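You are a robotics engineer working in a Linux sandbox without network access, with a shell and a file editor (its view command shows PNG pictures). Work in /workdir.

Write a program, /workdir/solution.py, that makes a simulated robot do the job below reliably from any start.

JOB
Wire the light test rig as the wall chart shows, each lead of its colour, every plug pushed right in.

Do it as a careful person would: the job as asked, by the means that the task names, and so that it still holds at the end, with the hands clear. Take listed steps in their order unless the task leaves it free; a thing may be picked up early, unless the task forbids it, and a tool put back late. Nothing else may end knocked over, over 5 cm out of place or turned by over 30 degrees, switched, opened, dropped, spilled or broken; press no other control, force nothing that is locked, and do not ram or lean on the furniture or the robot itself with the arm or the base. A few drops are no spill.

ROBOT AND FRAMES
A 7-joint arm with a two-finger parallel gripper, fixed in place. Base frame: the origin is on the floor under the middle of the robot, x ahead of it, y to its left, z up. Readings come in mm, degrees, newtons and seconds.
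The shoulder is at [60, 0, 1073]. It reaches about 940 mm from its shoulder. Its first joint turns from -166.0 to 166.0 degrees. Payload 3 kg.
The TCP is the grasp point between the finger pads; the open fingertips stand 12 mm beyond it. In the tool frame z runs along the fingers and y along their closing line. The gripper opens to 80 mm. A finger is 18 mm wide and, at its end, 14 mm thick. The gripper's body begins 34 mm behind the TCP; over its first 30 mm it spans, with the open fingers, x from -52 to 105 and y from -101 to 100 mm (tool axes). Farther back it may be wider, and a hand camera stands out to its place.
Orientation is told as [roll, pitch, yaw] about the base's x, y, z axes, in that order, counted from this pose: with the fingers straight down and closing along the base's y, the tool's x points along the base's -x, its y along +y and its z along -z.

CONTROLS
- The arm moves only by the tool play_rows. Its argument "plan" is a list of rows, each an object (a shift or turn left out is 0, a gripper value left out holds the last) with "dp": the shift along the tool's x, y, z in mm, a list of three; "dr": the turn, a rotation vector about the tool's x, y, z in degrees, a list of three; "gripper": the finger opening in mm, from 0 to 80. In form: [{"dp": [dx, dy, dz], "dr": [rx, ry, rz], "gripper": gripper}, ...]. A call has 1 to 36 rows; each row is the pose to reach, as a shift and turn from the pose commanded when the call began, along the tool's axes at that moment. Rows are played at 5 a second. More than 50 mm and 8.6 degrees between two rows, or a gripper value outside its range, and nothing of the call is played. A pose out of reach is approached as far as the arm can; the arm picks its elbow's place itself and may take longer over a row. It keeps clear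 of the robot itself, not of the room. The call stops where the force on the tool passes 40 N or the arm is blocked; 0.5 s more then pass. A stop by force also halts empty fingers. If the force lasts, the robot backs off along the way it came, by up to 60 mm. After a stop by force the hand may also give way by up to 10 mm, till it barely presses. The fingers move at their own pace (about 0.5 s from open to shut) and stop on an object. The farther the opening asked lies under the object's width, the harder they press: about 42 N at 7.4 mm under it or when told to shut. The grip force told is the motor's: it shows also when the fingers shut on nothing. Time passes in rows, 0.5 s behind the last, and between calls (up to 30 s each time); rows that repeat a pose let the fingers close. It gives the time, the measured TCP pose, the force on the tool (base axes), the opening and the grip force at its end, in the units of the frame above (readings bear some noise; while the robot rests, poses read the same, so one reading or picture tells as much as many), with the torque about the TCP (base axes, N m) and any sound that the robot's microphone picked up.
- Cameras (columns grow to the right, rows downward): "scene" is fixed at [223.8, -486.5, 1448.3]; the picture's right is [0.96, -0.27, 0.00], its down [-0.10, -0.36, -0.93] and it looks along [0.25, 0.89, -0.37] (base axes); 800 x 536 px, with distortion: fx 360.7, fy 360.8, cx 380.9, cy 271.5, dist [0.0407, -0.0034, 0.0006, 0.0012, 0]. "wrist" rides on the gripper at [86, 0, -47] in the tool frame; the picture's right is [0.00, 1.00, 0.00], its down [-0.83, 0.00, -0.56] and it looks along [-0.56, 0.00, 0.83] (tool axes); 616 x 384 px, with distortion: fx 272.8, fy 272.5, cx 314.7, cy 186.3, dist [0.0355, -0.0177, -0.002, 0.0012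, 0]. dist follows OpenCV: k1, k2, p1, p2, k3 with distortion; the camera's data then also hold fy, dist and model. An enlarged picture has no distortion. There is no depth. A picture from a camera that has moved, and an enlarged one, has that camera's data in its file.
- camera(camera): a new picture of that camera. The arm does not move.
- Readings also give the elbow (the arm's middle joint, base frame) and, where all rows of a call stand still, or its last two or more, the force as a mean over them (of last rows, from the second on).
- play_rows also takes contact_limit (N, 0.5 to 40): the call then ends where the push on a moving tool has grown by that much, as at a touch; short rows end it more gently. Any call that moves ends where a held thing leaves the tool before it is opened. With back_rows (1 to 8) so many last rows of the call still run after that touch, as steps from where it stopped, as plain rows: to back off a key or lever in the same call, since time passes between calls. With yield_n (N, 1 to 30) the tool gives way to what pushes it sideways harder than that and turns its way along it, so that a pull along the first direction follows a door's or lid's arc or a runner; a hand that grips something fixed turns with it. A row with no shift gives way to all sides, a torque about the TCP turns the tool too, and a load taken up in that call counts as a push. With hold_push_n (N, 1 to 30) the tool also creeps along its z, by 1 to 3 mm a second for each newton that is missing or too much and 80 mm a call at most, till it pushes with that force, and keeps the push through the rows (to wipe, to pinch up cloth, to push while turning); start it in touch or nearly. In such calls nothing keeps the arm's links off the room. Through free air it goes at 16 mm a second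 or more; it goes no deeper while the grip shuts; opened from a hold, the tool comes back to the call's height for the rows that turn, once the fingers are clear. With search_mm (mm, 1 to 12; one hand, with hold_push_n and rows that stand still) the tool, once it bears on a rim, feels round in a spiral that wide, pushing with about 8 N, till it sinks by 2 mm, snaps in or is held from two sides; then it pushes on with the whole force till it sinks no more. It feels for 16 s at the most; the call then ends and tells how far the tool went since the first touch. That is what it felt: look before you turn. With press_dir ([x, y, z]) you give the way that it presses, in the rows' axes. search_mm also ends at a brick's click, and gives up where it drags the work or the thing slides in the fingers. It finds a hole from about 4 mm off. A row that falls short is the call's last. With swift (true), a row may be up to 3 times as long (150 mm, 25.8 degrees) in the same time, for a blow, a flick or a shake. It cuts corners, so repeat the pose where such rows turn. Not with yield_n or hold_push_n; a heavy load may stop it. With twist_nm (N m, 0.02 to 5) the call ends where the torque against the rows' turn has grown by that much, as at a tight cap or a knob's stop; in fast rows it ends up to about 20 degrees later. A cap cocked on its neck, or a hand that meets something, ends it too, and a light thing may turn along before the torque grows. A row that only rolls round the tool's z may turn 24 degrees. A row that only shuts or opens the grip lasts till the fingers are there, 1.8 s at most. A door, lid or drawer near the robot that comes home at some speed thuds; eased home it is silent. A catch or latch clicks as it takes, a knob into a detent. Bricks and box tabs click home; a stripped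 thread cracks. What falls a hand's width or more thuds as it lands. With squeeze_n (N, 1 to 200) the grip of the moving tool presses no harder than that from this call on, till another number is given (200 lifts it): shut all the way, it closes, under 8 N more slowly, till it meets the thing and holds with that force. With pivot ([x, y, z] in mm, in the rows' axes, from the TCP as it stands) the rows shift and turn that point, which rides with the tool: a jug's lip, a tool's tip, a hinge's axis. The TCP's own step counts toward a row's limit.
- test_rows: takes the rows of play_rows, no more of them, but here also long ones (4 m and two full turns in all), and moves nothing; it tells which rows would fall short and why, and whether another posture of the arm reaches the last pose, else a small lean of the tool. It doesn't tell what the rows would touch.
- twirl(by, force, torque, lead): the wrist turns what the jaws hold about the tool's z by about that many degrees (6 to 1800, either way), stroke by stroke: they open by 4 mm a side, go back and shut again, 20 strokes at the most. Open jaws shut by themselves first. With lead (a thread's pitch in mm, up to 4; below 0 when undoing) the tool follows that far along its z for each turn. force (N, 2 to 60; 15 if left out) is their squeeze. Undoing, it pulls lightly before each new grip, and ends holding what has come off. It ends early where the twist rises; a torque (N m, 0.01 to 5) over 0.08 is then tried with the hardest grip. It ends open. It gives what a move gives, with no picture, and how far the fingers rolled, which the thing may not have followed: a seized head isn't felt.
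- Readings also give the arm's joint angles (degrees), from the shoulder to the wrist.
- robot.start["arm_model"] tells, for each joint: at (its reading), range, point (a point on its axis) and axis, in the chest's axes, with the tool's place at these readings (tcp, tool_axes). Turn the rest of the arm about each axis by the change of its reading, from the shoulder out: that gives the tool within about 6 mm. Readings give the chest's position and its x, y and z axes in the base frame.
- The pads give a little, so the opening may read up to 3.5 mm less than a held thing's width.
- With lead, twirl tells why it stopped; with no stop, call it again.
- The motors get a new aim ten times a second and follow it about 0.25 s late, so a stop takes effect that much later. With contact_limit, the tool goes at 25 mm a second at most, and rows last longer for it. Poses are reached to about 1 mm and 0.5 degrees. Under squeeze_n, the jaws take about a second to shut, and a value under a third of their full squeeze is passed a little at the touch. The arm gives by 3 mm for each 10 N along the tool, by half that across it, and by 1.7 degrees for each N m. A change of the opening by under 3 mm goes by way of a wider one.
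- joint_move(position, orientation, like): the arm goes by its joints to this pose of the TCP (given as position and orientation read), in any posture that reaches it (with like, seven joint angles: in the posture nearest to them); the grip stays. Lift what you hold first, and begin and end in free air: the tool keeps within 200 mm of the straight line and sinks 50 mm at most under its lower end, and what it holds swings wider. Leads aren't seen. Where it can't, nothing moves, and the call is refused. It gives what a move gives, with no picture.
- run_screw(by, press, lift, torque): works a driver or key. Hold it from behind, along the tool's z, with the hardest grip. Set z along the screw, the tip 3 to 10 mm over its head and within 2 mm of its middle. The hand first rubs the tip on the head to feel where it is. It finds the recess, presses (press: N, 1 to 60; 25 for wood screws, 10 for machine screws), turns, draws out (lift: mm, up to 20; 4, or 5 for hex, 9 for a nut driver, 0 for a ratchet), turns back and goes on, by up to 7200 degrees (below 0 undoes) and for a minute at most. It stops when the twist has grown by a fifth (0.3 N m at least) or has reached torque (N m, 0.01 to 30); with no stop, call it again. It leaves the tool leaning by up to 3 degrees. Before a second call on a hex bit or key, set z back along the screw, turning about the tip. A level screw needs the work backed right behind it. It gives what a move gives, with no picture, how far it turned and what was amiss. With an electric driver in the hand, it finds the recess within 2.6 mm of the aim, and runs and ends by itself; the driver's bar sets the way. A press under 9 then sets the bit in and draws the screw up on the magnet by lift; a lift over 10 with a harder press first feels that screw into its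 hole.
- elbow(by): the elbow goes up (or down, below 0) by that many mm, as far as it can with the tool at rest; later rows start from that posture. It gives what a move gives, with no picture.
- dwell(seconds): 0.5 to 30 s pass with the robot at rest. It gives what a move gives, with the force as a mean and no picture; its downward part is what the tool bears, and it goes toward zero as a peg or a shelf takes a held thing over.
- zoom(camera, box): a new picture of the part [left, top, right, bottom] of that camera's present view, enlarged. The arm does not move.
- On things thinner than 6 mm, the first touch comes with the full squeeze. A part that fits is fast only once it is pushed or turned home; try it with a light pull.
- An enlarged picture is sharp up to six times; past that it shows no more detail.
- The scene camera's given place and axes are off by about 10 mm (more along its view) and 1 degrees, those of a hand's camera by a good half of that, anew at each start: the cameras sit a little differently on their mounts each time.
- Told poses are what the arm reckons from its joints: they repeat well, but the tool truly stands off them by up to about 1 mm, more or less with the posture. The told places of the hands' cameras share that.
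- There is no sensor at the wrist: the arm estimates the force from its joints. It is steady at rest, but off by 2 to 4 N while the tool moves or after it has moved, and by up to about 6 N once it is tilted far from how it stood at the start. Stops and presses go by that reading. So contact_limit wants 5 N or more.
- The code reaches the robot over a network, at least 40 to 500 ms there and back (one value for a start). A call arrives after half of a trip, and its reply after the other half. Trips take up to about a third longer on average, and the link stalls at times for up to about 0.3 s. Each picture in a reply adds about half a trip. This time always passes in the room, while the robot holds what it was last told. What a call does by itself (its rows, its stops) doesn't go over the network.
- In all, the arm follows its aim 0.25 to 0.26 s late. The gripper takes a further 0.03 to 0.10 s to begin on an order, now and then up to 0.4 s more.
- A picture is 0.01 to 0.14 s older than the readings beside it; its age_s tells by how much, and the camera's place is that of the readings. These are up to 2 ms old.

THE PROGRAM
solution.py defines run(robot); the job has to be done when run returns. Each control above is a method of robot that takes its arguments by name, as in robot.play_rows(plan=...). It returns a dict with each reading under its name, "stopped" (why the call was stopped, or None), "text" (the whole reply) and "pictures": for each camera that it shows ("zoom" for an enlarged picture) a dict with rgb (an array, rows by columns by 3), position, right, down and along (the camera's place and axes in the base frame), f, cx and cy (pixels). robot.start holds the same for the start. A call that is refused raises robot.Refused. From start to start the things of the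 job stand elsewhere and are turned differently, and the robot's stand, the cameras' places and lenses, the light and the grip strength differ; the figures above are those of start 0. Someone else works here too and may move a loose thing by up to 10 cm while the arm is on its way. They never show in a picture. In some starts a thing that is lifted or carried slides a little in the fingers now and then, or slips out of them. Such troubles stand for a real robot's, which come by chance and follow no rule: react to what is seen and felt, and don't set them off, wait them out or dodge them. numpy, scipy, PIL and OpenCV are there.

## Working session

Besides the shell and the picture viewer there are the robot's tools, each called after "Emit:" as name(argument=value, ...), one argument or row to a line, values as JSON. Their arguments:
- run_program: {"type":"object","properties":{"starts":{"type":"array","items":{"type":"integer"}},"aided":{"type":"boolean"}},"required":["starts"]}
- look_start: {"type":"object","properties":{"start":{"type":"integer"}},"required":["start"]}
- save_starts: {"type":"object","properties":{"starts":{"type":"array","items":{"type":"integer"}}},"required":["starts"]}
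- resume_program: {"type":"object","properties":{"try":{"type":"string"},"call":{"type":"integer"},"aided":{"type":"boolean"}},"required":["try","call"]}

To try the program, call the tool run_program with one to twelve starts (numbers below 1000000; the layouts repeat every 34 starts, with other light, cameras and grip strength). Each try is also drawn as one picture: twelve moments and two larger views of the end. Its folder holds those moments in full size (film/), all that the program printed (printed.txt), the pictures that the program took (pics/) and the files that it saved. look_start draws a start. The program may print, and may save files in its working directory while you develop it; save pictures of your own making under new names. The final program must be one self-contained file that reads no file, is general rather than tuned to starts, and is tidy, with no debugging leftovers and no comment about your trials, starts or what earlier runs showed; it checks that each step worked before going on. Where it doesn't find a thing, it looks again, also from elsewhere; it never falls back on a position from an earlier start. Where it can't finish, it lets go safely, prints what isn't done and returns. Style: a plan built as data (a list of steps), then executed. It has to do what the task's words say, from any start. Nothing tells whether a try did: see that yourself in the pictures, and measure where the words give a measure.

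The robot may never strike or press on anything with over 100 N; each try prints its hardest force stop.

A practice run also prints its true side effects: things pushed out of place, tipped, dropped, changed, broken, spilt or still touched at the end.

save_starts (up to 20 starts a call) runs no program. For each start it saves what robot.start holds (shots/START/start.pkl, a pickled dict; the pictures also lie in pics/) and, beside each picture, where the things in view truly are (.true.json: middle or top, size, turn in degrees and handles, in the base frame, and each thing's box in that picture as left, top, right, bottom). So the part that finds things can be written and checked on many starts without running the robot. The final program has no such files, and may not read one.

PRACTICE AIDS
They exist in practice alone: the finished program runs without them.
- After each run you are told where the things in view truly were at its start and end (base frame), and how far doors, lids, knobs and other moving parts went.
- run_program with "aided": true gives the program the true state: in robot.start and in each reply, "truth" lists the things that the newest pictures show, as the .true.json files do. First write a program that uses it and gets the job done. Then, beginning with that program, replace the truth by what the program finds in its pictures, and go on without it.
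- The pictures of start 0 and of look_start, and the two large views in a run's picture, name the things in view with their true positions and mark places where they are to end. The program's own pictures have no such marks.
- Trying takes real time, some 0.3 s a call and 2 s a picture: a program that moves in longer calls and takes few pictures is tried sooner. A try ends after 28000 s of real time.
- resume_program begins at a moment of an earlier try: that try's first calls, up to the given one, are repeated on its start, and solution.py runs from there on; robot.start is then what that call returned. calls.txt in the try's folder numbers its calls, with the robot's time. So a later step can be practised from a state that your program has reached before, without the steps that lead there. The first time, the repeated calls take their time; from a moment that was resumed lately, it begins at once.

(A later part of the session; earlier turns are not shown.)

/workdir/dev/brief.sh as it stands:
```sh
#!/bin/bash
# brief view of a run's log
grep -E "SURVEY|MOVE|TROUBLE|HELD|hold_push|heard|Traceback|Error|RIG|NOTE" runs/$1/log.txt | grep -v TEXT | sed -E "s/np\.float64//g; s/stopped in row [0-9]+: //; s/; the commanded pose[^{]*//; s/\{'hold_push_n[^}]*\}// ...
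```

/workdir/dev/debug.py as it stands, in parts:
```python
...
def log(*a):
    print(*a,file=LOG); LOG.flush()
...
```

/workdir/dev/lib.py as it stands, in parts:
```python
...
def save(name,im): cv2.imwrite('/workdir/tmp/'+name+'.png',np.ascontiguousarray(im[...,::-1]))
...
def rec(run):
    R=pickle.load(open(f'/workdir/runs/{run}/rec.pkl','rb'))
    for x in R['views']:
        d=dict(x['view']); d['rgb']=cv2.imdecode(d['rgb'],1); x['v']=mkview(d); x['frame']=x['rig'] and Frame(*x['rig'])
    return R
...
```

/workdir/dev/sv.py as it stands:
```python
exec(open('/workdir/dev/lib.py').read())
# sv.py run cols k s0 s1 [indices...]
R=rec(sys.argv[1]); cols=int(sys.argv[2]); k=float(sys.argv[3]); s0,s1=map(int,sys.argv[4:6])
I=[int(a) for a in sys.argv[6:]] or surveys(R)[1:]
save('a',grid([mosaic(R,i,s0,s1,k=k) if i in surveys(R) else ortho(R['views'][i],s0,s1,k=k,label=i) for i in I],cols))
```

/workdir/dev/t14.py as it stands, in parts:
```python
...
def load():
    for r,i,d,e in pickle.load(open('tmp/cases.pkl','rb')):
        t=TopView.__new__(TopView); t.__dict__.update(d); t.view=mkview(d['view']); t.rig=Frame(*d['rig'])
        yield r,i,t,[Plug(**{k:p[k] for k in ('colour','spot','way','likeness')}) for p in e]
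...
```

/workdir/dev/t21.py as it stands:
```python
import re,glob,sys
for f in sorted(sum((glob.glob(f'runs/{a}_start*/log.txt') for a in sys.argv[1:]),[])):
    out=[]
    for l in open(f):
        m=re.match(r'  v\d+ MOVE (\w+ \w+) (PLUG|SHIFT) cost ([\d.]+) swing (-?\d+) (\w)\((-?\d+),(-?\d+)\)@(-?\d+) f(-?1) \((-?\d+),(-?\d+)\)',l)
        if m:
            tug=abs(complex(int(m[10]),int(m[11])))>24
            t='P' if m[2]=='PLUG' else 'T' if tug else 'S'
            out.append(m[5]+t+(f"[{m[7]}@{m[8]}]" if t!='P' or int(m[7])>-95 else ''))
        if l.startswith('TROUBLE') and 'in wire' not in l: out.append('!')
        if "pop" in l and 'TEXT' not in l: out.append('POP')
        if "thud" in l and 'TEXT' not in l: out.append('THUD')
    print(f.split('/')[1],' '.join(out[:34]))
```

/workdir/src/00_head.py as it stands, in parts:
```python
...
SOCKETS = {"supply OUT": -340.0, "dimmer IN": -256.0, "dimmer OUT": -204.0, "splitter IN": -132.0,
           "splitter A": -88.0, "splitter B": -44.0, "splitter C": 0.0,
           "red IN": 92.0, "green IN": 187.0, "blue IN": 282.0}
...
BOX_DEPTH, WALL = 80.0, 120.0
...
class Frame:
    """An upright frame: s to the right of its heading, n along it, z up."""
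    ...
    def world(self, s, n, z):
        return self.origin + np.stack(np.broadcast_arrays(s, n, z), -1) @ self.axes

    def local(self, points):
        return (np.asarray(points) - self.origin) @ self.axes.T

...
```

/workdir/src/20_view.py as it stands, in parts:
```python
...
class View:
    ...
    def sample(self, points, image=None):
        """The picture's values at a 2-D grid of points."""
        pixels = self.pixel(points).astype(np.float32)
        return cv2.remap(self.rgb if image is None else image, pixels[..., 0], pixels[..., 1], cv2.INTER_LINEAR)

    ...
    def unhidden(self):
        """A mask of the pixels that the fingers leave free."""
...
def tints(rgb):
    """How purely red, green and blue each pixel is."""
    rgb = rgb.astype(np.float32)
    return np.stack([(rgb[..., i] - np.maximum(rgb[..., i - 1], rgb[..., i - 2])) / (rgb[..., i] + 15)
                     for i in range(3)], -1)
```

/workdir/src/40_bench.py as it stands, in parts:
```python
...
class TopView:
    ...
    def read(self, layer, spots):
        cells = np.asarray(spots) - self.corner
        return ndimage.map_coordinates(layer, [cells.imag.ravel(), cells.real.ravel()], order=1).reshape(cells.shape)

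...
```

Emit:
run_program(
  starts=[11,2,20,21,22,24,25,27,28,29,30,31],
  aided=true,
)

```text
start 11: the program ran to its end; ended at 811 s after 352 calls; force stops 0; side effects: none; picture: runs/014_start11/film.png
truly, at the start (base frame, mm): black test lead middle [267.0, 650.0, 744.0]; black barrel plug middle [180.0, 603.0, 747.0], turned 133.0 degrees; black barrel plug middle [215.0, 565.0, 747.0], turned 133.0 degrees; black test lead middle [235.0, 559.0, 743.0]; black barrel plug middle [159.0, 494.0, 747.0], turned 146.0 degrees; black barrel plug middle [202.0, 465.0, 747.0], turned 146.0 degrees; green test lead middle [451.0, 450.0, 744.0]; green barrel plug middle [406.0, 341.0, 747.0], turned 167.0 degrees; green barrel plug middle [447.0, 328.0, 747.0], turned 172.0 degrees; blue test lead middle [580.0, 307.0, 743.0]; blue barrel plug middle [530.0, 197.0, 747.0], turned 168.0 degrees; blue barrel plug middle [581.0, 186.0, 747.0], turned 168.0 degrees; red test lead middle [425.0, 416.0, 743.0]; red barrel plug middle [306.0, 409.0, 747.0], turned 111.0 degrees; red barrel plug middle [319.0, 357.0, 747.0], turned 104.0 degrees; blue t-shirt middle [721.0, 61.0, 788.0], its own corners (two of the hem, then the upper outer ends) [[649.0, 121.0, 748.0], [742.0, 67.0, 746.0], [573.0, 26.0, 756.0], [714.0, 152.0, 745.0]], the middle of its top edge [776.0, -41.0, 748.0], 12% lying open
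truly, at the end (base frame, mm): black test lead middle [254.0, 659.0, 761.0]; black barrel plug middle [304.0, 708.0, 782.0], turned -46.0 degrees; black barrel plug middle [245.0, 767.0, 782.0], turned -44.0 degrees; black test lead middle [289.0, 612.0, 767.0]; black barrel plug middle [391.0, 620.0, 783.0], turned -46.0 degrees; black barrel plug middle [341.0, 671.0, 782.0], turned 135.0 degrees; green test lead middle [483.0, 457.0, 766.0]; green barrel plug middle [617.0, 395.0, 782.0], turned -46.0 degrees; green barrel plug middle [423.0, 589.0, 782.0], turned -44.0 degrees; blue test lead middle [537.0, 411.0, 760.0]; blue barrel plug middle [454.0, 558.0, 782.0], turned -45.0 degrees; blue barrel plug middle [685.0, 327.0, 782.0], turned -45.0 degrees; red test lead middle [477.0, 452.0, 758.0]; red barrel plug middle [550.0, 462.0, 782.0], turned -45.0 degrees; red barrel plug middle [485.0, 527.0, 782.0], turned -45.0 degrees; blue t-shirt middle [721.0, 61.0, 788.0], its own corners (two of the hem, then the upper outer ends) [[649.0, 121.0, 748.0], [742.0, 67.0, 746.0], [573.0, 26.0, 756.0], [714.0, 152.0, 745.0]], the middle of its top edge [776.0, -41.0, 748.0], 12% lying open
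truly, parts that move: door lever turns from 0 (shut) to 40 (open) degrees: -0 at the start, -0 to -0 on the way, -0 at the end
The rig is wired as the chart shows.

start 2: the program ran to its end; ended at 707 s after 332 calls; force stops 0; side effects: none; picture: runs/014_start2/film.png
truly, at the start (base frame, mm): black test lead middle [190.0, 591.0, 743.0]; black barrel plug middle [90.0, 589.0, 747.0], turned 106.0 degrees; black barrel plug middle [105.0, 539.0, 747.0], turned 106.0 degrees; black test lead middle [299.0, 453.0, 743.0]; black barrel plug middle [200.0, 447.0, 747.0], turned 108.0 degrees; black barrel plug middle [216.0, 398.0, 747.0], turned 108.0 degrees; green test lead middle [512.0, 390.0, 743.0]; green barrel plug middle [438.0, 352.0, 747.0], turned 125.0 degrees; green barrel plug middle [468.0, 309.0, 747.0], turned 125.0 degrees; blue test lead middle [536.0, 228.0, 743.0]; blue barrel plug middle [485.0, 119.0, 747.0], turned 168.0 degrees; blue barrel plug middle [536.0, 108.0, 747.0], turned 168.0 degrees; red test lead middle [373.0, 489.0, 743.0]; red barrel plug middle [306.0, 391.0, 747.0], turned 159.0 degrees; red barrel plug middle [354.0, 372.0, 747.0], turned 159.0 degrees; blue t-shirt middle [685.0, 25.0, 788.0], its own corners (two of the hem, then the upper outer ends) [[613.0, 86.0, 748.0], [706.0, 31.0, 746.0], [537.0, -10.0, 756.0], [679.0, 116.0, 745.0]], the middle of its top edge [741.0, -76.0, 748.0], 12% lying open
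truly, at the end (base frame, mm): black test lead middle [175.0, 635.0, 763.0]; black barrel plug middle [269.0, 672.0, 783.0], turned -45.0 degrees; black barrel plug middle [209.0, 732.0, 783.0], turned -44.0 degrees; black test lead middle [270.0, 540.0, 763.0]; black barrel plug middle [357.0, 585.0, 782.0], turned -45.0 degrees; black barrel plug middle [306.0, 636.0, 782.0], turned -45.0 degrees; green test lead middle [429.0, 412.0, 772.0]; green barrel plug middle [582.0, 359.0, 783.0], turned -49.0 degrees; green barrel plug middle [388.0, 554.0, 782.0], turned -44.0 degrees; blue test lead middle [483.0, 348.0, 766.0]; blue barrel plug middle [419.0, 523.0, 782.0], turned -45.0 degrees; blue barrel plug middle [649.0, 292.0, 782.0], turned -46.0 degrees; red test lead middle [456.0, 376.0, 763.0]; red barrel plug middle [514.0, 427.0, 782.0], turned 134.0 degrees; red barrel plug middle [450.0, 492.0, 782.0], turned 135.0 degrees
The rig is wired as the chart shows.

start 20: the program ran to its end; ended at 644 s after 301 calls; force stops 0; side effects: none; picture: runs/014_start20/film.png
truly, at the start (base frame, mm): black test lead middle [186.0, 636.0, 743.0]; black barrel plug middle [106.0, 610.0, 747.0], turned 111.0 degrees; black barrel plug middle [125.0, 562.0, 747.0], turned 111.0 degrees; black test lead middle [296.0, 502.0, 743.0]; black barrel plug middle [208.0, 456.0, 747.0], turned 133.0 degrees; black barrel plug middle [243.0, 418.0, 747.0], turned 133.0 degrees; green test lead middle [386.0, 315.0, 743.0]; green barrel plug middle [345.0, 201.0, 747.0], turned 173.0 degrees; green barrel plug middle [396.0, 194.0, 747.0], turned 173.0 degrees; blue test lead middle [550.0, 236.0, 743.0]; blue barrel plug middle [451.0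, 172.0, 747.0], turned 137.0 degrees; blue barrel plug middle [489.0, 137.0, 747.0], turned 137.0 degrees; red test lead middle [283.0, 347.0, 745.0]; red barrel plug middle [164.0, 376.0, 747.0], turned 136.0 degrees; red barrel plug middle [201.0, 340.0, 747.0], turned 136.0 degrees
truly, at the end (base frame, mm): black test lead middle [158.0, 594.0, 767.0]; black barrel plug middle [233.0, 637.0, 782.0], turned -45.0 degrees; black barrel plug middle [174.0, 697.0, 782.0], turned -45.0 degrees; black test lead middle [233.0, 507.0, 763.0]; black barrel plug middle [321.0, 550.0, 782.0], turned -45.0 degrees; black barrel plug middle [270.0, 600.0, 783.0], turned -43.0 degrees; green test lead middle [399.0, 389.0, 759.0]; green barrel plug middle [352.0, 518.0, 782.0], turned -45.0 degrees; green barrel plug middle [546.0, 324.0, 781.0], turned -47.0 degrees; blue test lead middle [439.0, 318.0, 758.0]; blue barrel plug middle [614.0, 257.0, 782.0], turned -45.0 degrees; blue barrel plug middle [383.0, 487.0, 782.0], turned -45.0 degrees; red test lead middle [378.0, 404.0, 763.0]; red barrel plug middle [480.0, 391.0, 782.0], turned -45.0 degrees; red barrel plug middle [414.0, 456.0, 783.0], turned -45.0 degrees; blue t-shirt middle [650.0, -10.0, 788.0], its own corners (two of the hem, then the upper outer ends) [[578.0, 51.0, 748.0], [671.0, -4.0, 746.0], [502.0, -45.0, 756.0], [643.0, 81.0, 745.0]], the middle of its top edge [706.0, -111.0, 748.0], 12% lying open
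The rig is wired as the chart shows.

start 21: the program ran to its end; ended at 652 s after 278 calls; force stops 0; side effects: none; picture: runs/014_start21/film.png
truly, at the start (base frame, mm): black test lead middle [244.0, 681.0, 743.0]; black barrel plug middle [150.0, 648.0, 747.0], turned 125.0 degrees; black barrel plug middle [180.0, 605.0, 747.0], turned 125.0 degrees; black test lead middle [417.0, 627.0, 743.0]; black barrel plug middle [337.0, 588.0, 747.0], turned 134.0 degrees; black barrel plug middle [373.0, 551.0, 747.0], turned 134.0 degrees; green test lead middle [613.0, 353.0, 743.0]; green barrel plug middle [494.0, 351.0, 747.0], turned 100.0 degrees; green barrel plug middle [503.0, 302.0, 747.0], turned 110.0 degrees; blue test lead middle [662.0, 265.0, 743.0]; blue barrel plug middle [552.0, 218.0, 747.0], turned 124.0 degrees; blue barrel plug middle [580.0, 175.0, 747.0], turned 126.0 degrees; red test lead middle [465.0, 447.0, 743.0]; red barrel plug middle [344.0, 452.0, 747.0], turned 100.0 degrees; red barrel plug middle [353.0, 401.0, 747.0], turned 100.0 degrees
truly, at the end (base frame, mm): black test lead middle [282.0, 670.0, 763.0]; black barrel plug middle [375.0, 708.0, 782.0], turned -45.0 degrees; black barrel plug middle [316.0, 767.0, 782.0], turned -45.0 degrees; black test lead middle [388.0, 578.0, 770.0]; black barrel plug middle [463.0, 620.0, 782.0], turned -45.0 degrees; black barrel plug middle [412.0, 671.0, 782.0], turned 134.0 degrees; green test lead middle [541.0, 437.0, 775.0]; green barrel plug middle [688.0, 394.0, 782.0], turned -45.0 degrees; green barrel plug middle [494.0, 589.0, 782.0], turned 136.0 degrees; blue test lead middle [605.0, 393.0, 784.0]; blue barrel plug middle [755.0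, 327.0, 783.0], turned -44.0 degrees; blue barrel plug middle [525.0, 558.0, 782.0], turned -44.0 degrees; red test lead middle [520.0, 454.0, 768.0]; red barrel plug middle [621.0, 462.0, 782.0], turned -45.0 degrees; red barrel plug middle [556.0, 527.0, 782.0], turned -45.0 degrees; blue t-shirt middle [791.0, 61.0, 788.0], its own corners (two of the hem, then the upper outer ends) [[719.0, 121.0, 748.0], [812.0, 67.0, 746.0], [643.0, 26.0, 756.0], [785.0, 152.0, 745.0]], the middle of its top edge [847.0, -41.0, 748.0], 12% lying open
The rig is wired as the chart shows.

start 22: the program ran to its end; ended at 660 s after 338 calls; force stops 0; side effects: none; picture: runs/014_start22/film.png
truly, at the start (base frame, mm): black test lead middle [181.0, 721.0, 744.0]; black barrel plug middle [85.0, 693.0, 747.0], turned 122.0 degrees; black barrel plug middle [114.0, 650.0, 747.0], turned 122.0 degrees; black test lead middle [235.0, 687.0, 744.0]; black barrel plug middle [163.0, 625.0, 747.0], turned 147.0 degrees; black barrel plug middle [200.0, 590.0, 747.0], turned 148.0 degrees; green test lead middle [465.0, 334.0, 743.0]; green barrel plug middle [349.0, 301.0, 747.0], turned 118.0 degrees; green barrel plug middle [373.0, 256.0, 747.0], turned 118.0 degrees; blue test lead middle [586.0, 283.0, 743.0]; blue barrel plug middle [469.0, 253.0, 747.0], turned 117.0 degrees; blue barrel plug middle [492.0, 207.0, 747.0], turned 117.0 degrees; red test lead middle [385.0, 567.0, 743.0]; red barrel plug middle [271.0, 539.0, 747.0], turned 142.0 degrees; red barrel plug middle [311.0, 508.0, 747.0], turned 142.0 degrees
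truly, at the end (base frame, mm): black test lead middle [214.0, 702.0, 766.0]; black barrel plug middle [269.0, 743.0, 782.0], turned 135.0 degrees; black barrel plug middle [210.0, 803.0, 782.0], turned 135.0 degrees; black test lead middle [274.0, 643.0, 761.0]; black barrel plug middle [356.0, 656.0, 782.0], turned -45.0 degrees; black barrel plug middle [306.0, 706.0, 782.0], turned 135.0 degrees; green test lead middle [433.0, 450.0, 761.0]; green barrel plug middle [582.0, 430.0, 782.0], turned -45.0 degrees; green barrel plug middle [388.0, 624.0, 783.0], turned 135.0 degrees; blue test lead middle [480.0, 422.0, 763.0]; blue barrel plug middle [419.0, 593.0, 782.0], turned -45.0 degrees; blue barrel plug middle [649.0, 363.0, 782.0], turned -45.0 degrees; red test lead middle [419.0, 488.0, 757.0]; red barrel plug middle [450.0, 562.0, 783.0], turned -45.0 degrees; red barrel plug middle [515.0, 497.0, 781.0], turned -43.0 degrees
black lead from supply OUT to dimmer IN: the hand did not get where it was sent; looking again
black lead from supply OUT to dimmer IN: the hand did not get where it was sent; looking again
black lead from supply OUT to dimmer IN: the hand did not get where it was sent; looking again
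The rig is wired as the chart shows.

start 24: the program ran to its end; ended at 757 s after 378 calls; force stops 0; side effects: none; picture: runs/014_start24/film.png
truly, at the start (base frame, mm): black test lead middle [354.0, 688.0, 743.0]; black barrel plug middle [316.0, 611.0, 747.0], turned 153.0 degrees; black barrel plug middle [362.0, 588.0, 747.0], turned 153.0 degrees; black test lead middle [404.0, 586.0, 743.0]; black barrel plug middle [337.0, 509.0, 747.0], turned 158.0 degrees; black barrel plug middle [385.0, 490.0, 747.0], turned 158.0 degrees; green test lead middle [633.0, 367.0, 743.0]; green barrel plug middle [541.0, 309.0, 747.0], turned 121.0 degrees; green barrel plug middle [568.0, 265.0, 747.0], turned 121.0 degrees; blue test lead middle [778.0, 192.0, 743.0]; blue barrel plug middle [673.0, 162.0, 747.0], turned 100.0 degrees; blue barrel plug middle [682.0, 111.0, 747.0], turned 100.0 degrees; red test lead middle [550.0, 494.0, 743.0]; red barrel plug middle [470.0, 477.0, 747.0], turned 109.0 degrees; red barrel plug middle [486.0, 428.0, 747.0], turned 109.0 degrees
truly, at the end (base frame, mm): black test lead middle [350.0, 648.0, 761.0]; black barrel plug middle [351.0, 732.0, 782.0], turned -45.0 degrees; black barrel plug middle [410.0, 672.0, 783.0], turned -45.0 degrees; black test lead middle [405.0, 546.0, 762.0]; black barrel plug middle [498.0, 585.0, 782.0], turned -45.0 degrees; black barrel plug middle [447.0, 636.0, 782.0], turned -45.0 degrees; green test lead middle [563.0, 386.0, 757.0]; green barrel plug middle [723.0, 359.0, 782.0], turned -45.0 degrees; green barrel plug middle [529.0, 554.0, 782.0], turned -45.0 degrees; blue test lead middle [635.0, 355.0, 772.0]; blue barrel plug middle [560.0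, 523.0, 782.0], turned -45.0 degrees; blue barrel plug middle [791.0, 292.0, 782.0], turned -44.0 degrees; red test lead middle [564.0, 457.0, 766.0]; red barrel plug middle [591.0, 492.0, 782.0], turned -45.0 degrees; red barrel plug middle [656.0, 426.0, 782.0], turned -45.0 degrees
The rig is wired as the chart shows.

start 25: the program ran to its end; ended at 733 s after 360 calls; force stops 0; side effects: none; picture: runs/014_start25/film.png
truly, at the start (base frame, mm): black test lead middle [166.0, 680.0, 744.0]; black barrel plug middle [69.0, 651.0, 747.0], turned 122.0 degrees; black barrel plug middle [100.0, 608.0, 747.0], turned 120.0 degrees; black test lead middle [255.0, 687.0, 743.0]; black barrel plug middle [184.0, 624.0, 747.0], turned 153.0 degrees; black barrel plug middle [219.0, 592.0, 747.0], turned 144.0 degrees; green test lead middle [483.0, 354.0, 743.0]; green barrel plug middle [377.0, 296.0, 747.0], turned 131.0 degrees; green barrel plug middle [411.0, 257.0, 747.0], turned 131.0 degrees; blue test lead middle [612.0, 381.0, 786.0]; blue barrel plug middle [523.0, 340.0, 747.0], turned 128.0 degrees; blue barrel plug middle [564.0, 299.0, 747.0], turned 134.0 degrees; red test lead middle [400.0, 479.0, 743.0]; red barrel plug middle [288.0, 433.0, 747.0], turned 125.0 degrees; red barrel plug middle [317.0, 390.0, 747.0], turned 125.0 degrees
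truly, at the end (base frame, mm): black test lead middle [211.0, 697.0, 759.0]; black barrel plug middle [269.0, 743.0, 782.0], turned -44.0 degrees; black barrel plug middle [210.0, 803.0, 782.0], turned 135.0 degrees; black test lead middle [280.0, 654.0, 764.0]; black barrel plug middle [356.0, 655.0, 783.0], turned -45.0 degrees; black barrel plug middle [306.0, 707.0, 782.0], turned 135.0 degrees; green test lead middle [437.0, 462.0, 762.0]; green barrel plug middle [582.0, 430.0, 782.0], turned -45.0 degrees; green barrel plug middle [388.0, 625.0, 782.0], turned -45.0 degrees; blue test lead middle [472.0, 430.0, 769.0]; blue barrel plug middle [419.0, 593.0, 782.0], turned 135.0 degrees; blue barrel plug middle [649.0, 363.0, 782.0], turned 135.0 degrees; red test lead middle [418.0, 476.0, 773.0]; red barrel plug middle [515.0, 497.0, 782.0], turned -45.0 degrees; red barrel plug middle [450.0, 562.0, 782.0], turned 135.0 degrees; blue t-shirt middle [685.0, 96.0, 788.0], its own corners (two of the hem, then the upper outer ends) [[613.0, 157.0, 748.0], [706.0, 102.0, 746.0], [537.0, 61.0, 756.0], [679.0, 187.0, 745.0]], the middle of its top edge [741.0, -5.0, 748.0], 12% lying open
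truly, parts that move: door lever turns from 0 (shut) to 40 (open) degrees: -0 at the start, -0 to -0 on the way, -0 at the end
The rig is wired as the chart shows.

start 27: the program ran to its end; ended at 696 s after 323 calls; force stops 0; side effects: none; picture: runs/014_start27/film.png
truly, at the start (base frame, mm): black test lead middle [220.0, 741.0, 743.0]; black barrel plug middle [132.0, 699.0, 747.0], turned 156.0 degrees; black barrel plug middle [179.0, 678.0, 747.0], turned 156.0 degrees; black test lead middle [283.0, 541.0, 743.0]; black barrel plug middle [216.0, 468.0, 747.0], turned 152.0 degrees; black barrel plug middle [262.0, 444.0, 747.0], turned 152.0 degrees; green test lead middle [481.0, 328.0, 743.0]; green barrel plug middle [391.0, 247.0, 747.0], turned 144.0 degrees; green barrel plug middle [433.0, 217.0, 747.0], turned 144.0 degrees; blue test lead middle [639.0, 316.0, 743.0]; blue barrel plug middle [557.0, 266.0, 747.0], turned 124.0 degrees; blue barrel plug middle [586.0, 223.0, 747.0], turned 124.0 degrees; red test lead middle [427.0, 528.0, 743.0]; red barrel plug middle [325.0, 485.0, 747.0], turned 146.0 degrees; red barrel plug middle [368.0, 456.0, 747.0], turned 146.0 degrees
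truly, at the end (base frame, mm): black test lead middle [232.0, 679.0, 770.0]; black barrel plug middle [245.0, 767.0, 782.0], turned -45.0 degrees; black barrel plug middle [304.0, 708.0, 782.0], turned -45.0 degrees; black test lead middle [302.0, 579.0, 761.0]; black barrel plug middle [392.0, 620.0, 782.0], turned -45.0 degrees; black barrel plug middle [340.0, 672.0, 781.0], turned -49.0 degrees; green test lead middle [476.0, 415.0, 760.0]; green barrel plug middle [617.0, 394.0, 783.0], turned -45.0 degrees; green barrel plug middle [423.0, 589.0, 782.0], turned 135.0 degrees; blue test lead middle [518.0, 386.0, 766.0]; blue barrel plug middle [684.0, 328.0, 782.0], turned -46.0 degrees; blue barrel plug middle [454.0, 558.0, 782.0], turned -45.0 degrees; red test lead middle [466.0, 455.0, 757.0]; red barrel plug middle [485.0, 527.0, 782.0], turned -45.0 degrees; red barrel plug middle [550.0, 462.0, 781.0], turned -44.0 degrees; blue t-shirt middle [721.0, 61.0, 788.0], its own corners (two of the hem, then the upper outer ends) [[649.0, 121.0, 748.0], [742.0, 67.0, 746.0], [573.0, 26.0, 756.0], [714.0, 152.0, 745.0]], the middle of its top edge [776.0, -41.0, 748.0], 12% lying open
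The rig is wired as the chart shows.

start 28: the program ran to its end; ended at 3125 s after 1618 calls; force stops 0; side effects: none; picture: runs/014_start28/film.png
truly, at the start (base frame, mm): black test lead middle [170.0, 621.0, 743.0]; black barrel plug middle [123.0, 534.0, 747.0], turned 167.0 degrees; black barrel plug middle [173.0, 522.0, 747.0], turned 167.0 degrees; black test lead middle [333.0, 551.0, 743.0]; black barrel plug middle [268.0, 478.0, 747.0], turned 158.0 degrees; black barrel plug middle [316.0, 459.0, 747.0], turned 158.0 degrees; green test lead middle [528.0, 346.0, 743.0]; green barrel plug middle [445.0, 269.0, 747.0], turned 167.0 degrees; green barrel plug middle [495.0, 257.0, 747.0], turned 167.0 degrees; blue test lead middle [651.0, 234.0, 743.0]; blue barrel plug middle [601.0, 147.0, 747.0], turned 145.0 degrees; blue barrel plug middle [644.0, 118.0, 747.0], turned 145.0 degrees; red test lead middle [426.0, 429.0, 743.0]; red barrel plug middle [334.0, 366.0, 747.0], turned 125.0 degrees; red barrel plug middle [364.0, 324.0, 747.0], turned 125.0 degrees; blue t-shirt middle [721.0, -10.0, 788.0], its own corners (two of the hem, then the upper outer ends) [[649.0, 51.0, 748.0], [742.0, -4.0, 746.0], [573.0, -45.0, 756.0], [714.0, 81.0, 745.0]], the middle of its top edge [776.0, -111.0, 748.0], 12% lying open
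truly, at the end (base frame, mm): black test lead middle [170.0, 625.0, 743.0]; black barrel plug middle [123.0, 534.0, 747.0], turned 167.0 degrees; black barrel plug middle [172.0, 529.0, 747.0], turned 164.0 degrees; black test lead middle [332.0, 551.0, 743.0]; black barrel plug middle [268.0, 478.0, 747.0], turned 158.0 degrees; black barrel plug middle [311.0, 463.0, 747.0], turned 152.0 degrees; green test lead middle [487.0, 391.0, 761.0]; green barrel plug middle [617.0, 324.0, 782.0], turned -46.0 degrees; green barrel plug middle [423.0, 518.0, 782.0], turned 135.0 degrees; blue test lead middle [533.0, 327.0, 758.0]; blue barrel plug middle [454.0, 487.0, 782.0], turned -45.0 degrees; blue barrel plug middle [685.0, 257.0, 782.0], turned -45.0 degrees; red test lead middle [301.0, 330.0, 743.0]; red barrel plug middle [392.0, 380.0, 747.0], turned -50.0 degrees; red barrel plug middle [363.0, 457.0, 747.0], turned -28.0 degrees
Could not plug in the red lead from supply OUT to dimmer IN: its plugs are not both in their sockets
Could not plug in the red lead from dimmer OUT to splitter IN: its plugs are not both in their sockets
Could not plug in the red lead from splitter C to red IN: its plugs are not both in their sockets
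Could not plug in the red lead from supply OUT to dimmer IN: its plugs are not both in their sockets
Could not plug in the red lead from dimmer OUT to splitter IN: its plugs are not both in their sockets
Could not plug in the red lead from splitter C to red IN: its plugs are not both in their sockets
Could not plug in the red lead from supply OUT to dimmer IN: its plugs are not both in their sockets
Could not plug in the red lead from dimmer OUT to splitter IN: its plugs are not both in their sockets
Could not plug in the red lead from splitter C to red IN: its plugs are not both in their sockets
Not done: the red lead from supply OUT to dimmer IN, the red lead from dimmer OUT to splitter IN, the red lead from splitter C to red IN.

start 29: the program ran to its end; ended at 583 s after 298 calls; force stops 0; side effects: none; picture: runs/014_start29/film.png
truly, at the start (base frame, mm): black test lead middle [140.0, 680.0, 743.0]; black barrel plug middle [41.0, 688.0, 747.0], turned 101.0 degrees; black barrel plug middle [51.0, 637.0, 747.0], turned 101.0 degrees; black test lead middle [280.0, 675.0, 743.0]; black barrel plug middle [237.0, 588.0, 747.0], turned 167.0 degrees; black barrel plug middle [288.0, 576.0, 747.0], turned 167.0 degrees; green test lead middle [510.0, 449.0, 743.0]; green barrel plug middle [442.0, 373.0, 747.0], turned 151.0 degrees; green barrel plug middle [487.0, 347.0, 747.0], turned 151.0 degrees; blue test lead middle [597.0, 231.0, 743.0]; blue barrel plug middle [487.0, 203.0, 747.0], turned 104.0 degrees; blue barrel plug middle [499.0, 154.0, 747.0], turned 104.0 degrees; red test lead middle [306.0, 536.0, 743.0]; red barrel plug middle [239.0, 436.0, 747.0], turned 159.0 degrees; red barrel plug middle [288.0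, 417.0, 747.0], turned 159.0 degrees; blue t-shirt middle [685.0, 96.0, 788.0], its own corners (two of the hem, then the upper outer ends) [[613.0, 157.0, 748.0], [706.0, 102.0, 746.0], [537.0, 61.0, 756.0], [679.0, 187.0, 745.0]], the middle of its top edge [741.0, -5.0, 748.0], 12% lying open
truly, at the end (base frame, mm): black test lead middle [175.0, 706.0, 762.0]; black barrel plug middle [269.0, 743.0, 782.0], turned -45.0 degrees; black barrel plug middle [210.0, 803.0, 782.0], turned -45.0 degrees; black test lead middle [273.0, 610.0, 762.0]; black barrel plug middle [357.0, 656.0, 782.0], turned -45.0 degrees; black barrel plug middle [306.0, 707.0, 782.0], turned -45.0 degrees; green test lead middle [421.0, 467.0, 754.0]; green barrel plug middle [582.0, 430.0, 782.0], turned -45.0 degrees; green barrel plug middle [388.0, 624.0, 782.0], turned -45.0 degrees; blue test lead middle [485.0, 420.0, 762.0]; blue barrel plug middle [419.0, 593.0, 782.0], turned -45.0 degrees; blue barrel plug middle [649.0, 363.0, 782.0], turned -45.0 degrees; red test lead middle [473.0, 485.0, 775.0]; red barrel plug middle [515.0, 497.0, 782.0], turned -45.0 degrees; red barrel plug middle [450.0, 562.0, 782.0], turned 135.0 degrees
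The rig is wired as the chart shows.

start 30: the program ran to its end; ended at 563 s after 273 calls; force stops 0; side effects: none; picture: runs/014_start30/film.png
truly, at the start (base frame, mm): black test lead middle [281.0, 668.0, 743.0]; black barrel plug middle [206.0, 615.0, 747.0], turned 131.0 degrees; black barrel plug middle [240.0, 576.0, 747.0], turned 131.0 degrees; black test lead middle [264.0, 530.0, 743.0]; black barrel plug middle [204.0, 451.0, 747.0], turned 158.0 degrees; black barrel plug middle [252.0, 432.0, 747.0], turned 158.0 degrees; green test lead middle [595.0, 266.0, 743.0]; green barrel plug middle [479.0, 276.0, 747.0], turned 97.0 degrees; green barrel plug middle [478.0, 223.0, 747.0], turned 102.0 degrees; blue test lead middle [619.0, 236.0, 743.0]; blue barrel plug middle [549.0, 139.0, 747.0], turned 157.0 degrees; blue barrel plug middle [593.0, 117.0, 747.0], turned 154.0 degrees; red test lead middle [507.0, 419.0, 743.0]; red barrel plug middle [386.0, 420.0, 747.0], turned 103.0 degrees; red barrel plug middle [398.0, 369.0, 747.0], turned 102.0 degrees
truly, at the end (base frame, mm): black test lead middle [257.0, 628.0, 763.0]; black barrel plug middle [340.0, 673.0, 782.0], turned -45.0 degrees; black barrel plug middle [280.0, 732.0, 782.0], turned -45.0 degrees; black test lead middle [339.0, 542.0, 762.0]; black barrel plug middle [427.0, 585.0, 782.0], turned -45.0 degrees; black barrel plug middle [376.0, 636.0, 782.0], turned -45.0 degrees; green test lead middle [499.0, 379.0, 760.0]; green barrel plug middle [652.0, 359.0, 782.0], turned -45.0 degrees; green barrel plug middle [458.0, 554.0, 782.0], turned 135.0 degrees; blue test lead middle [545.0, 355.0, 759.0]; blue barrel plug middle [720.0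, 291.0, 782.0], turned 138.0 degrees; blue barrel plug middle [489.0, 523.0, 783.0], turned -45.0 degrees; red test lead middle [563.0, 361.0, 770.0]; red barrel plug middle [584.0, 423.0, 782.0], turned -42.0 degrees; red barrel plug middle [521.0, 491.0, 782.0], turned 137.0 degrees
truly, parts that move: door lever turns from 0 (shut) to 40 (open) degrees: -0 at the start, -0 to -0 on the way, -0 at the end
The rig is wired as the chart shows.

start 31: the program ran to its end; ended at 625 s after 318 calls; force stops 0; side effects: none; picture: runs/014_start31/film.png
truly, at the start (base frame, mm): black test lead middle [253.0, 672.0, 743.0]; black barrel plug middle [185.0, 600.0, 747.0], turned 152.0 degrees; black barrel plug middle [231.0, 575.0, 747.0], turned 152.0 degrees; black test lead middle [286.0, 479.0, 743.0]; black barrel plug middle [206.0, 419.0, 747.0], turned 142.0 degrees; black barrel plug middle [247.0, 387.0, 747.0], turned 142.0 degrees; green test lead middle [505.0, 436.0, 744.0]; green barrel plug middle [441.0, 337.0, 747.0], turned 161.0 degrees; green barrel plug middle [491.0, 320.0, 747.0], turned 161.0 degrees; blue test lead middle [540.0, 287.0, 743.0]; blue barrel plug middle [450.0, 207.0, 747.0], turned 144.0 degrees; blue barrel plug middle [491.0, 177.0, 747.0], turned 143.0 degrees; red test lead middle [460.0, 458.0, 742.0]; red barrel plug middle [364.0, 393.0, 747.0], turned 139.0 degrees; red barrel plug middle [403.0, 359.0, 747.0], turned 139.0 degrees
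truly, at the end (base frame, mm): black test lead middle [246.0, 635.0, 762.0]; black barrel plug middle [340.0, 672.0, 782.0], turned -43.0 degrees; black barrel plug middle [280.0, 732.0, 782.0], turned -45.0 degrees; black test lead middle [337.0, 543.0, 762.0]; black barrel plug middle [427.0, 585.0, 782.0], turned -45.0 degrees; black barrel plug middle [376.0, 636.0, 782.0], turned -45.0 degrees; green test lead middle [512.0, 415.0, 771.0]; green barrel plug middle [653.0, 359.0, 782.0], turned -46.0 degrees; green barrel plug middle [458.0, 554.0, 782.0], turned -45.0 degrees; blue test lead middle [544.0, 351.0, 770.0]; blue barrel plug middle [720.0, 292.0, 782.0], turned -45.0 degrees; blue barrel plug middle [489.0, 523.0, 782.0], turned -45.0 degrees; red test lead middle [493.0, 438.0, 759.0]; red barrel plug middle [586.0, 426.0, 782.0], turned -45.0 degrees; red barrel plug middle [520.0, 491.0, 783.0], turned -46.0 degrees; blue t-shirt middle [756.0, 25.0, 788.0], its own corners (two of the hem, then the upper outer ends) [[684.0, 86.0, 748.0], [777.0, 31.0, 746.0], [608.0, -10.0, 756.0], [749.0, 116.0, 745.0]], the middle of its top edge [812.0, -76.0, 748.0], 12% lying open
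truly, parts that move: door lever turns from 0 (shut) to 40 (open) degrees: -0 at the start, -0 to -0 on the way, -0 at the end
The rig is wired as the chart shows.
```

```bash
cd /workdir; python dev/t21.py 014 | cut -c1-200; cat > dev/t29.py <<'P'
import re,glob,sys
# unusual insertions, dips and sounds
for f in sorted(sum((glob.glob(f'/workdir/runs/{a}_start*/log.txt') for a in sys.argv[1:]),[])):
    out=[]
    for l in open(f):
        m=re.search(r'DIP (-?\d+) true \[\((\d+)',l)
        if m and (int(m[1])>4 or abs(90-int(m[2]))>4): out.append(f"d{m[1]}/{90-int(m[2])}")
        m=re.search(r'HELD v\d+ \[\(\((-?\d+), (\d+)\), \[(.*?)\]',l)
        if m and abs(90-int(m[2]))>4: out.append(f"t{90-int(m[2])}")
        if 'hold_push_n' in l and 'TEXT' not in l and 'snap' not in l: out.append('no'+re.search(r'#\d+',l)[0])
        m=re.search(r"(#\d+) t\d+ (\S+) .*'heard': '([^']*)'",l)
        if m and (m[3]!='snap' or 'hold_push' not in l): out.append(f"{m[3]}{m[1]}({m[2]})")
        if l.startswith('TROUBLE') and 'in wire' not in l: out.append('!'+l[11:].strip()[:40])
    print(f.split('/')[3],' '.join(out)[:420])
P
python dev/t29.py 014; grep -B3 "TROUBLE in" runs/014_start22/log.txt | cut -c1-230 | head -24; dev/brief.sh 014_start30 300 | grep -E "SURVEY" | sed -E 's/.*(v[0-9]+).*\| IN/\1/' | tail -6
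```

```text
014_start11 kP kP kP kP gS[-201@-150] gP gS[-182@-141] gP rP rP bT[-208@-146] bP bS[-193@-146] bP
014_start2 kP kP kP kP rS[-185@-158] rP rP gP gS[-155@170] gP bS[-252@-150] bP bP
014_start20 kP kP kP kP[-63@13] rP rP gP gS[-253@-119] gP bP bP
014_start21 kP kP kP kP gP gP rP rP bP bP
014_start22 rP rS[-150@132] rP kP kP kS[-131@116] ! ! ! kP kP gP gP bP bP
014_start24 kP kS[-113@-173] kP rS[-110@153] rP rS[-133@156] rS[-159@-135] rP kP kP gP gP bS[-191@136] bP bP
014_start25 kP kP kP kS[-185@-112] kS[-126@-169] kP rP rP bS[-120@180] bS[-174@-146] bP bP gP gP
014_start27 kP kP rP rS[-144@143] rP kP kP gP gP bP bS[-163@142] bP
014_start28 rP POP rP POP rP POP rP POP rP POP rP POP rP POP rP POP rP POP rP[-94@15] POP rP POP rP POP gP gS[-147@-153] gP bS[-150@-172] bP bP rP POP rP POP
014_start29 kP kP kP kS[-131@24] kP gP gP rP rP bP bP
014_start30 kP kP kP kP rP rP gP gP bP bP
014_start31 kP kP kP kP rP rP gS[-187@-146] gP gS[-155@-127] gP bP bP
014_start11 d6/6 d6/8
014_start2 d4/6
014_start20 
014_start21 
014_start22 d-6/-10 t-9 !look_closer the hand did not get where i !look_over_bench the hand did not get whe !look_closer the hand did not get where i
014_start24 
014_start25 d12/12
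014_start27 
014_start28 pop#62(pick) pop#102(pick) pop#142(pick) pop#182(pick) pop#222(pick) pop#263(pick) pop#303(pick) pop#344(pick) pop#384(pick) pop#424(pick) pop#464(pick) pop#504(pick) pop#680(pick) pop#720(pick) pop#760(pick) pop#800(pick) d6/9 pop#841(pick) pop#881(pick) pop#921(pick) pop#961(pick) pop#1001(pick) pop#1042(pick) pop#1083(pick) pop#1123(pick) pop#1163(pick) pop#1203(pick) pop#1243(pick) pop#1283(pick) pop#1323(pick) p
014_start29 
014_start30 
014_start31 
MOVE dimmer IN PLUG cost 0.00 swing -65 k(-355,-121)@65 f1 (-6,0) a0 k0 g6 l0.7 d0.0
   #177 t352 look_closer play19  at -376.7,-95.1,175.7 w79.6 f[-1.  1. -0.] q[ 83  71  11  26 -13  92 -19]  
   #178 t353 look_closer play3  at -378.4,-96.3,174.7 w79.6 f[ 0.  1. -1.] q[ 83  71  11  26 -13  91 -18]  
TROUBLE in look_closer the hand did not get where it was sent
   #179 t354 look_over_bench play11  at -354.0,-101.4,211.1 w79.6 f[-1.  0. -1.] q[82 68  8 27 -8 98 -4]  
   #180 t355 look_over_bench play9  at -340.3,-105.5,230.8 w79.6 f[-1.  1.  0.] q[ 81  66   7  27  -6 102   4]  
TROUBLE in look_over_bench the hand did not get where it was sent
--
MOVE dimmer IN PLUG cost 2.17 swing -65 k(-356,-121)@65 f1 (-6,0) a0 k0 g6 l4.7 d0.0
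   #187 t367 look_closer play19  at -381.1,-97.7,176.1 w79.6 f[-0.  2. -0.] q[ 84  70   8  28 -11  91 -19]  
   #188 t368 look_closer play3  at -381.1,-97.7,176.0 w79.6 f[ 0.  2. -0.] q[ 84  70   8  28 -11  90 -19]  
TROUBLE in look_closer the hand did not get where it was sent
v43 supUT:1.1,1 dimIN:1.1,1 dimUT:1.1,1 splIN:1.1,1 redIN:1.1,2 | TW 100 100 
v49 supUT:1.1,1 dimIN:1.1,1 dimUT:1.1,0 splIN:1.1,1 spl C:1.1,2 redIN:1.1,2 | TW 100 100 
v55 supUT:1.1,0 dimIN:1.1,0 dimUT:1.1,1 splIN:1.1,2 spl C:1.1,1 redIN:1.1,-2 greIN:1.1,2 | TW 100 100 
v61 supUT:1.1,1 dimIN:1.1,1 dimUT:1.1,1 splIN:1.1,0 spl C:1.0,2 redIN:1.1,-2 spl A:1.1,2 greIN:1.1,2 | TW 100 100 
v67 supUT:1.1,0 dimIN:1.1,0 dimUT:1.1,1 splIN:1.1,2 spl C:1.1,2 redIN:1.1,-2 spl A:1.1,2 greIN:1.1,2 spl B:1.1,2 | TW 100 100 
v73 supUT:1.1,1 dimIN:1.1,1 dimUT:1.1,2 splIN:1.1,1 spl C:1.1,2 redIN:1.1,-2 spl A:1.1,2 greIN:1.1,2 spl B:1.1,2 bluIN:1.1,2 | TW 100 100 
```

```bash
cd /workdir && python - <<'P'
exec(open('/workdir/dev/lib.py').read())
ims=[]
for f in sorted(glob.glob('runs/01[0234]_start*/rec.pkl')):
    run=f.split('/')[1]; R=rec(run); x=[x for x in R['views'] if x['stack'][-1:]==['read_chart']][-1]; view,rig=x['v'],x['frame']
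    along, up = np.meshgrid(np.arange(-400, 400, 0.5), np.arange(420, 110, -0.5))
    points = rig.world(along, WALL, up)
    rgb = view.sample(points).astype(np.float32)
    paper = cv2.morphologyEx(cv2.GaussianBlur(rgb, (0, 0), 1), cv2.MORPH_CLOSE, np.ones((1, 25), np.uint8))
    ratio = rgb / (paper + 1)
    ink = (ratio.min(-1) < 0.62) * cv2.erode(view.sample(points, view.unhidden()), np.ones((1, 25), np.uint8))
    upright = cv2.morphologyEx(ink, cv2.MORPH_OPEN, np.ones((20, 1), np.uint8))
    counts = (np.diff(upright.astype(int), axis=1) > 0).sum(1)
    band = np.nonzero(ndimage.binary_erosion(counts == len(SOCKETS), iterations=12))[0]; row=band[-1]; T=[]; D=[]
    for (columns,), name in zip(ndimage.find_objects(ndimage.label(upright[row])[0]), SOCKETS):
        column = (columns.start + columns.stop) // 2; r=ratio[row - 10:row + 10, column].mean(0)
        T.append(tints(255 * r).max()); D.append((r-np.maximum(np.roll(r,1),np.roll(r,2))).max())
    print(run,'black tint %.2f colour %.2f | diff black %.2f colour %.2f'%(max(T[:4]),min(T[4:]),max(D[:4]),min(D[4:])),len(band),end=' ;; ' if len(ims)%2==0 else '\n'); ims.append(0)
    if run=='014_start28': save('a',rgb[100:600,300:1300].astype(np.uint8))
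P
```

```text
010_start0 black tint 0.05 colour 0.37 | diff black 0.01 colour 0.23 38 ;; 010_start1 black tint 0.09 colour 0.37 | diff black 0.02 colour 0.23 39
010_start12 black tint 0.12 colour 0.37 | diff black 0.03 colour 0.23 38 ;; 010_start14 black tint 0.08 colour 0.36 | diff black 0.02 colour 0.23 38
010_start15 black tint 0.08 colour 0.31 | diff black 0.03 colour 0.21 39 ;; 010_start2 black tint 0.07 colour 0.42 | diff black 0.01 colour 0.26 37
010_start26 black tint 0.09 colour 0.41 | diff black 0.02 colour 0.25 37 ;; 010_start33 black tint 0.11 colour 0.38 | diff black 0.03 colour 0.24 37
010_start6 black tint 0.07 colour 0.34 | diff black 0.02 colour 0.22 38 ;; 010_start7 black tint 0.07 colour 0.33 | diff black 0.02 colour 0.22 40
012_start10 black tint 0.11 colour 0.43 | diff black 0.02 colour 0.27 38 ;; 012_start11 black tint 0.10 colour 0.41 | diff black 0.02 colour 0.25 37
012_start13 black tint 0.06 colour 0.30 | diff black 0.02 colour 0.21 34 ;; 012_start15 black tint 0.08 colour 0.30 | diff black 0.03 colour 0.20 38
012_start16 black tint 0.05 colour 0.29 | diff black 0.02 colour 0.20 39 ;; 012_start17 black tint 0.07 colour 0.31 | diff black 0.02 colour 0.21 40
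012_start18 black tint 0.07 colour 0.40 | diff black 0.02 colour 0.25 37 ;; 012_start2 black tint 0.07 colour 0.41 | diff black 0.01 colour 0.25 36
012_start3 black tint 0.11 colour 0.39 | diff black 0.02 colour 0.25 39 ;; 012_start5 black tint 0.10 colour 0.41 | diff black 0.02 colour 0.25 37
012_start8 black tint 0.08 colour 0.33 | diff black 0.02 colour 0.22 39 ;; 012_start9 black tint 0.09 colour 0.33 | diff black 0.03 colour 0.22 39
013_start10 black tint 0.11 colour 0.43 | diff black 0.02 colour 0.26 38 ;; 013_start13 black tint 0.06 colour 0.31 | diff black 0.02 colour 0.21 33
013_start19 black tint 0.08 colour 0.35 | diff black 0.02 colour 0.22 35 ;; 013_start5 black tint 0.10 colour 0.41 | diff black 0.02 colour 0.25 37
014_start11 black tint 0.12 colour 0.40 | diff black 0.03 colour 0.25 38 ;; 014_start2 black tint 0.07 colour 0.41 | diff black 0.01 colour 0.26 38
014_start20 black tint 0.07 colour 0.37 | diff black 0.02 colour 0.23 39 ;; 014_start21 black tint 0.09 colour 0.37 | diff black 0.02 colour 0.23 40
014_start22 black tint 0.14 colour 0.36 | diff black 0.04 colour 0.23 18 ;; 014_start24 black tint 0.11 colour 0.40 | diff black 0.03 colour 0.25 26
014_start25 black tint 0.12 colour 0.37 | diff black 0.03 colour 0.24 38 ;; 014_start27 black tint 0.10 colour 0.36 | diff black 0.03 colour 0.23 39
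014_start28 black tint 0.21 colour 0.43 | diff black 0.05 colour 0.26 38 ;; 014_start29 black tint 0.01 colour 0.32 | diff black 0.00 colour 0.21 38
014_start30 black tint 0.08 colour 0.39 | diff black 0.02 colour 0.24 38 ;; 014_start31 black tint 0.12 colour 0.38 | diff black 0.03 colour 0.24 38
```

View /workdir/tmp/a.png

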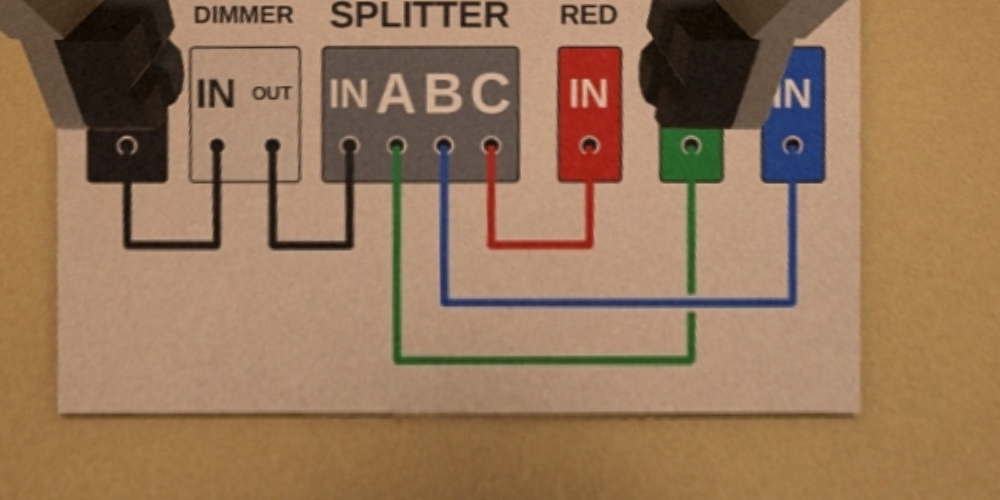

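```bash
cd /workdir && cat > dev/t30.py <<'P'
exec(open('/workdir/dev/lib.py').read())
col={'supply OUT':'black','dimmer IN':'black','dimmer OUT':'black','splitter IN':'black','splitter A':'green','splitter B':'blue','splitter C':'red','red IN':'red','green IN':'green','blue IN':'blue'}
# true seating depth in all surveys, against the rig's fitted front
for f in sorted(sum((glob.glob(f'runs/{a}_start*/rec.pkl') for a in sys.argv[1:]),[])):
    run=f.split('/')[1]; R=pickle.load(open(f,'rb')); S=[i for i,x in enumerate(R['views']) if x['stack'][-1:]==['look_over_bench']]
    hist={}
    for i in S:
        x=R['views'][i]; rig=Frame(*x['rig'])
        for t in x['truth'] or []:
            if 'plug' in t['name']:
                s,n,z=rig.local(t['centre'])
                for k,v in x['sockets'].items():
                    if abs(s-v)<5 and n>-30 and 36<z<48: hist.setdefault(k,[]).append((i,n))
    out=[]
    for k,h in hist.items():
        n=np.array([a[1] for a in h])
        if n.max()-n.min()>1.6: out.append(f"{k}: first {n[0]:.1f} min {n.min():.1f} last {n[-1]:.1f}")
    last=np.array([h[-1][1] for h in hist.values()])
    print(run,len(last),'last n %.1f..%.1f'%(last.min(),last.max()),out)
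P
python dev/t30.py 010 012 013 014; python dev/sv.py 014_start30 3 1.3 -140 300 49 55 73
```

```text
010_start0 10 last n -13.5..-12.7 []
010_start1 10 last n -14.5..-12.4 []
010_start12 10 last n -15.4..-14.1 []
010_start14 10 last n -15.1..-13.7 []
010_start15 7 last n -14.8..-13.9 []
010_start2 10 last n -14.1..-13.2 []
010_start26 10 last n -15.8..-14.2 []
010_start33 10 last n -14.8..-13.8 []
010_start6 10 last n -14.1..-12.9 []
010_start7 10 last n -16.6..-14.4 []
012_start10 10 last n -14.4..-13.4 []
012_start11 10 last n -15.1..-13.9 []
012_start13 10 last n -14.3..-13.4 []
012_start15 10 last n -14.8..-13.8 []
012_start16 10 last n -14.2..-13.5 []
012_start17 10 last n -13.9..-12.6 []
012_start18 10 last n -14.5..-13.1 []
012_start2 10 last n -14.1..-13.3 []
012_start3 10 last n -15.5..-13.9 []
012_start5 8 last n -14.8..-13.7 []
012_start8 10 last n -14.5..-13.1 []
012_start9 10 last n -14.3..-13.3 []
013_start10 10 last n -14.8..-13.4 []
013_start13 10 last n -14.1..-13.5 []
013_start19 10 last n -15.1..-13.6 []
013_start5 10 last n -15.0..-13.7 []
014_start11 10 last n -15.0..-13.7 []
014_start2 10 last n -14.1..-13.3 []
014_start20 10 last n -16.0..-14.6 []
014_start21 10 last n -15.1..-13.7 []
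014_start22 10 last n -14.6..-13.8 []
014_start24 10 last n -14.2..-12.9 []
014_start25 10 last n -14.6..-13.2 []
014_start27 10 last n -13.6..-12.9 []
014_start28 9 last n -14.2..-13.0 []
014_start29 10 last n -14.3..-13.2 []
014_start30 10 last n -17.9..-14.0 ['red IN: first -14.4 min -17.9 last -17.9']
014_start31 10 last n -15.0..-14.3 []
```

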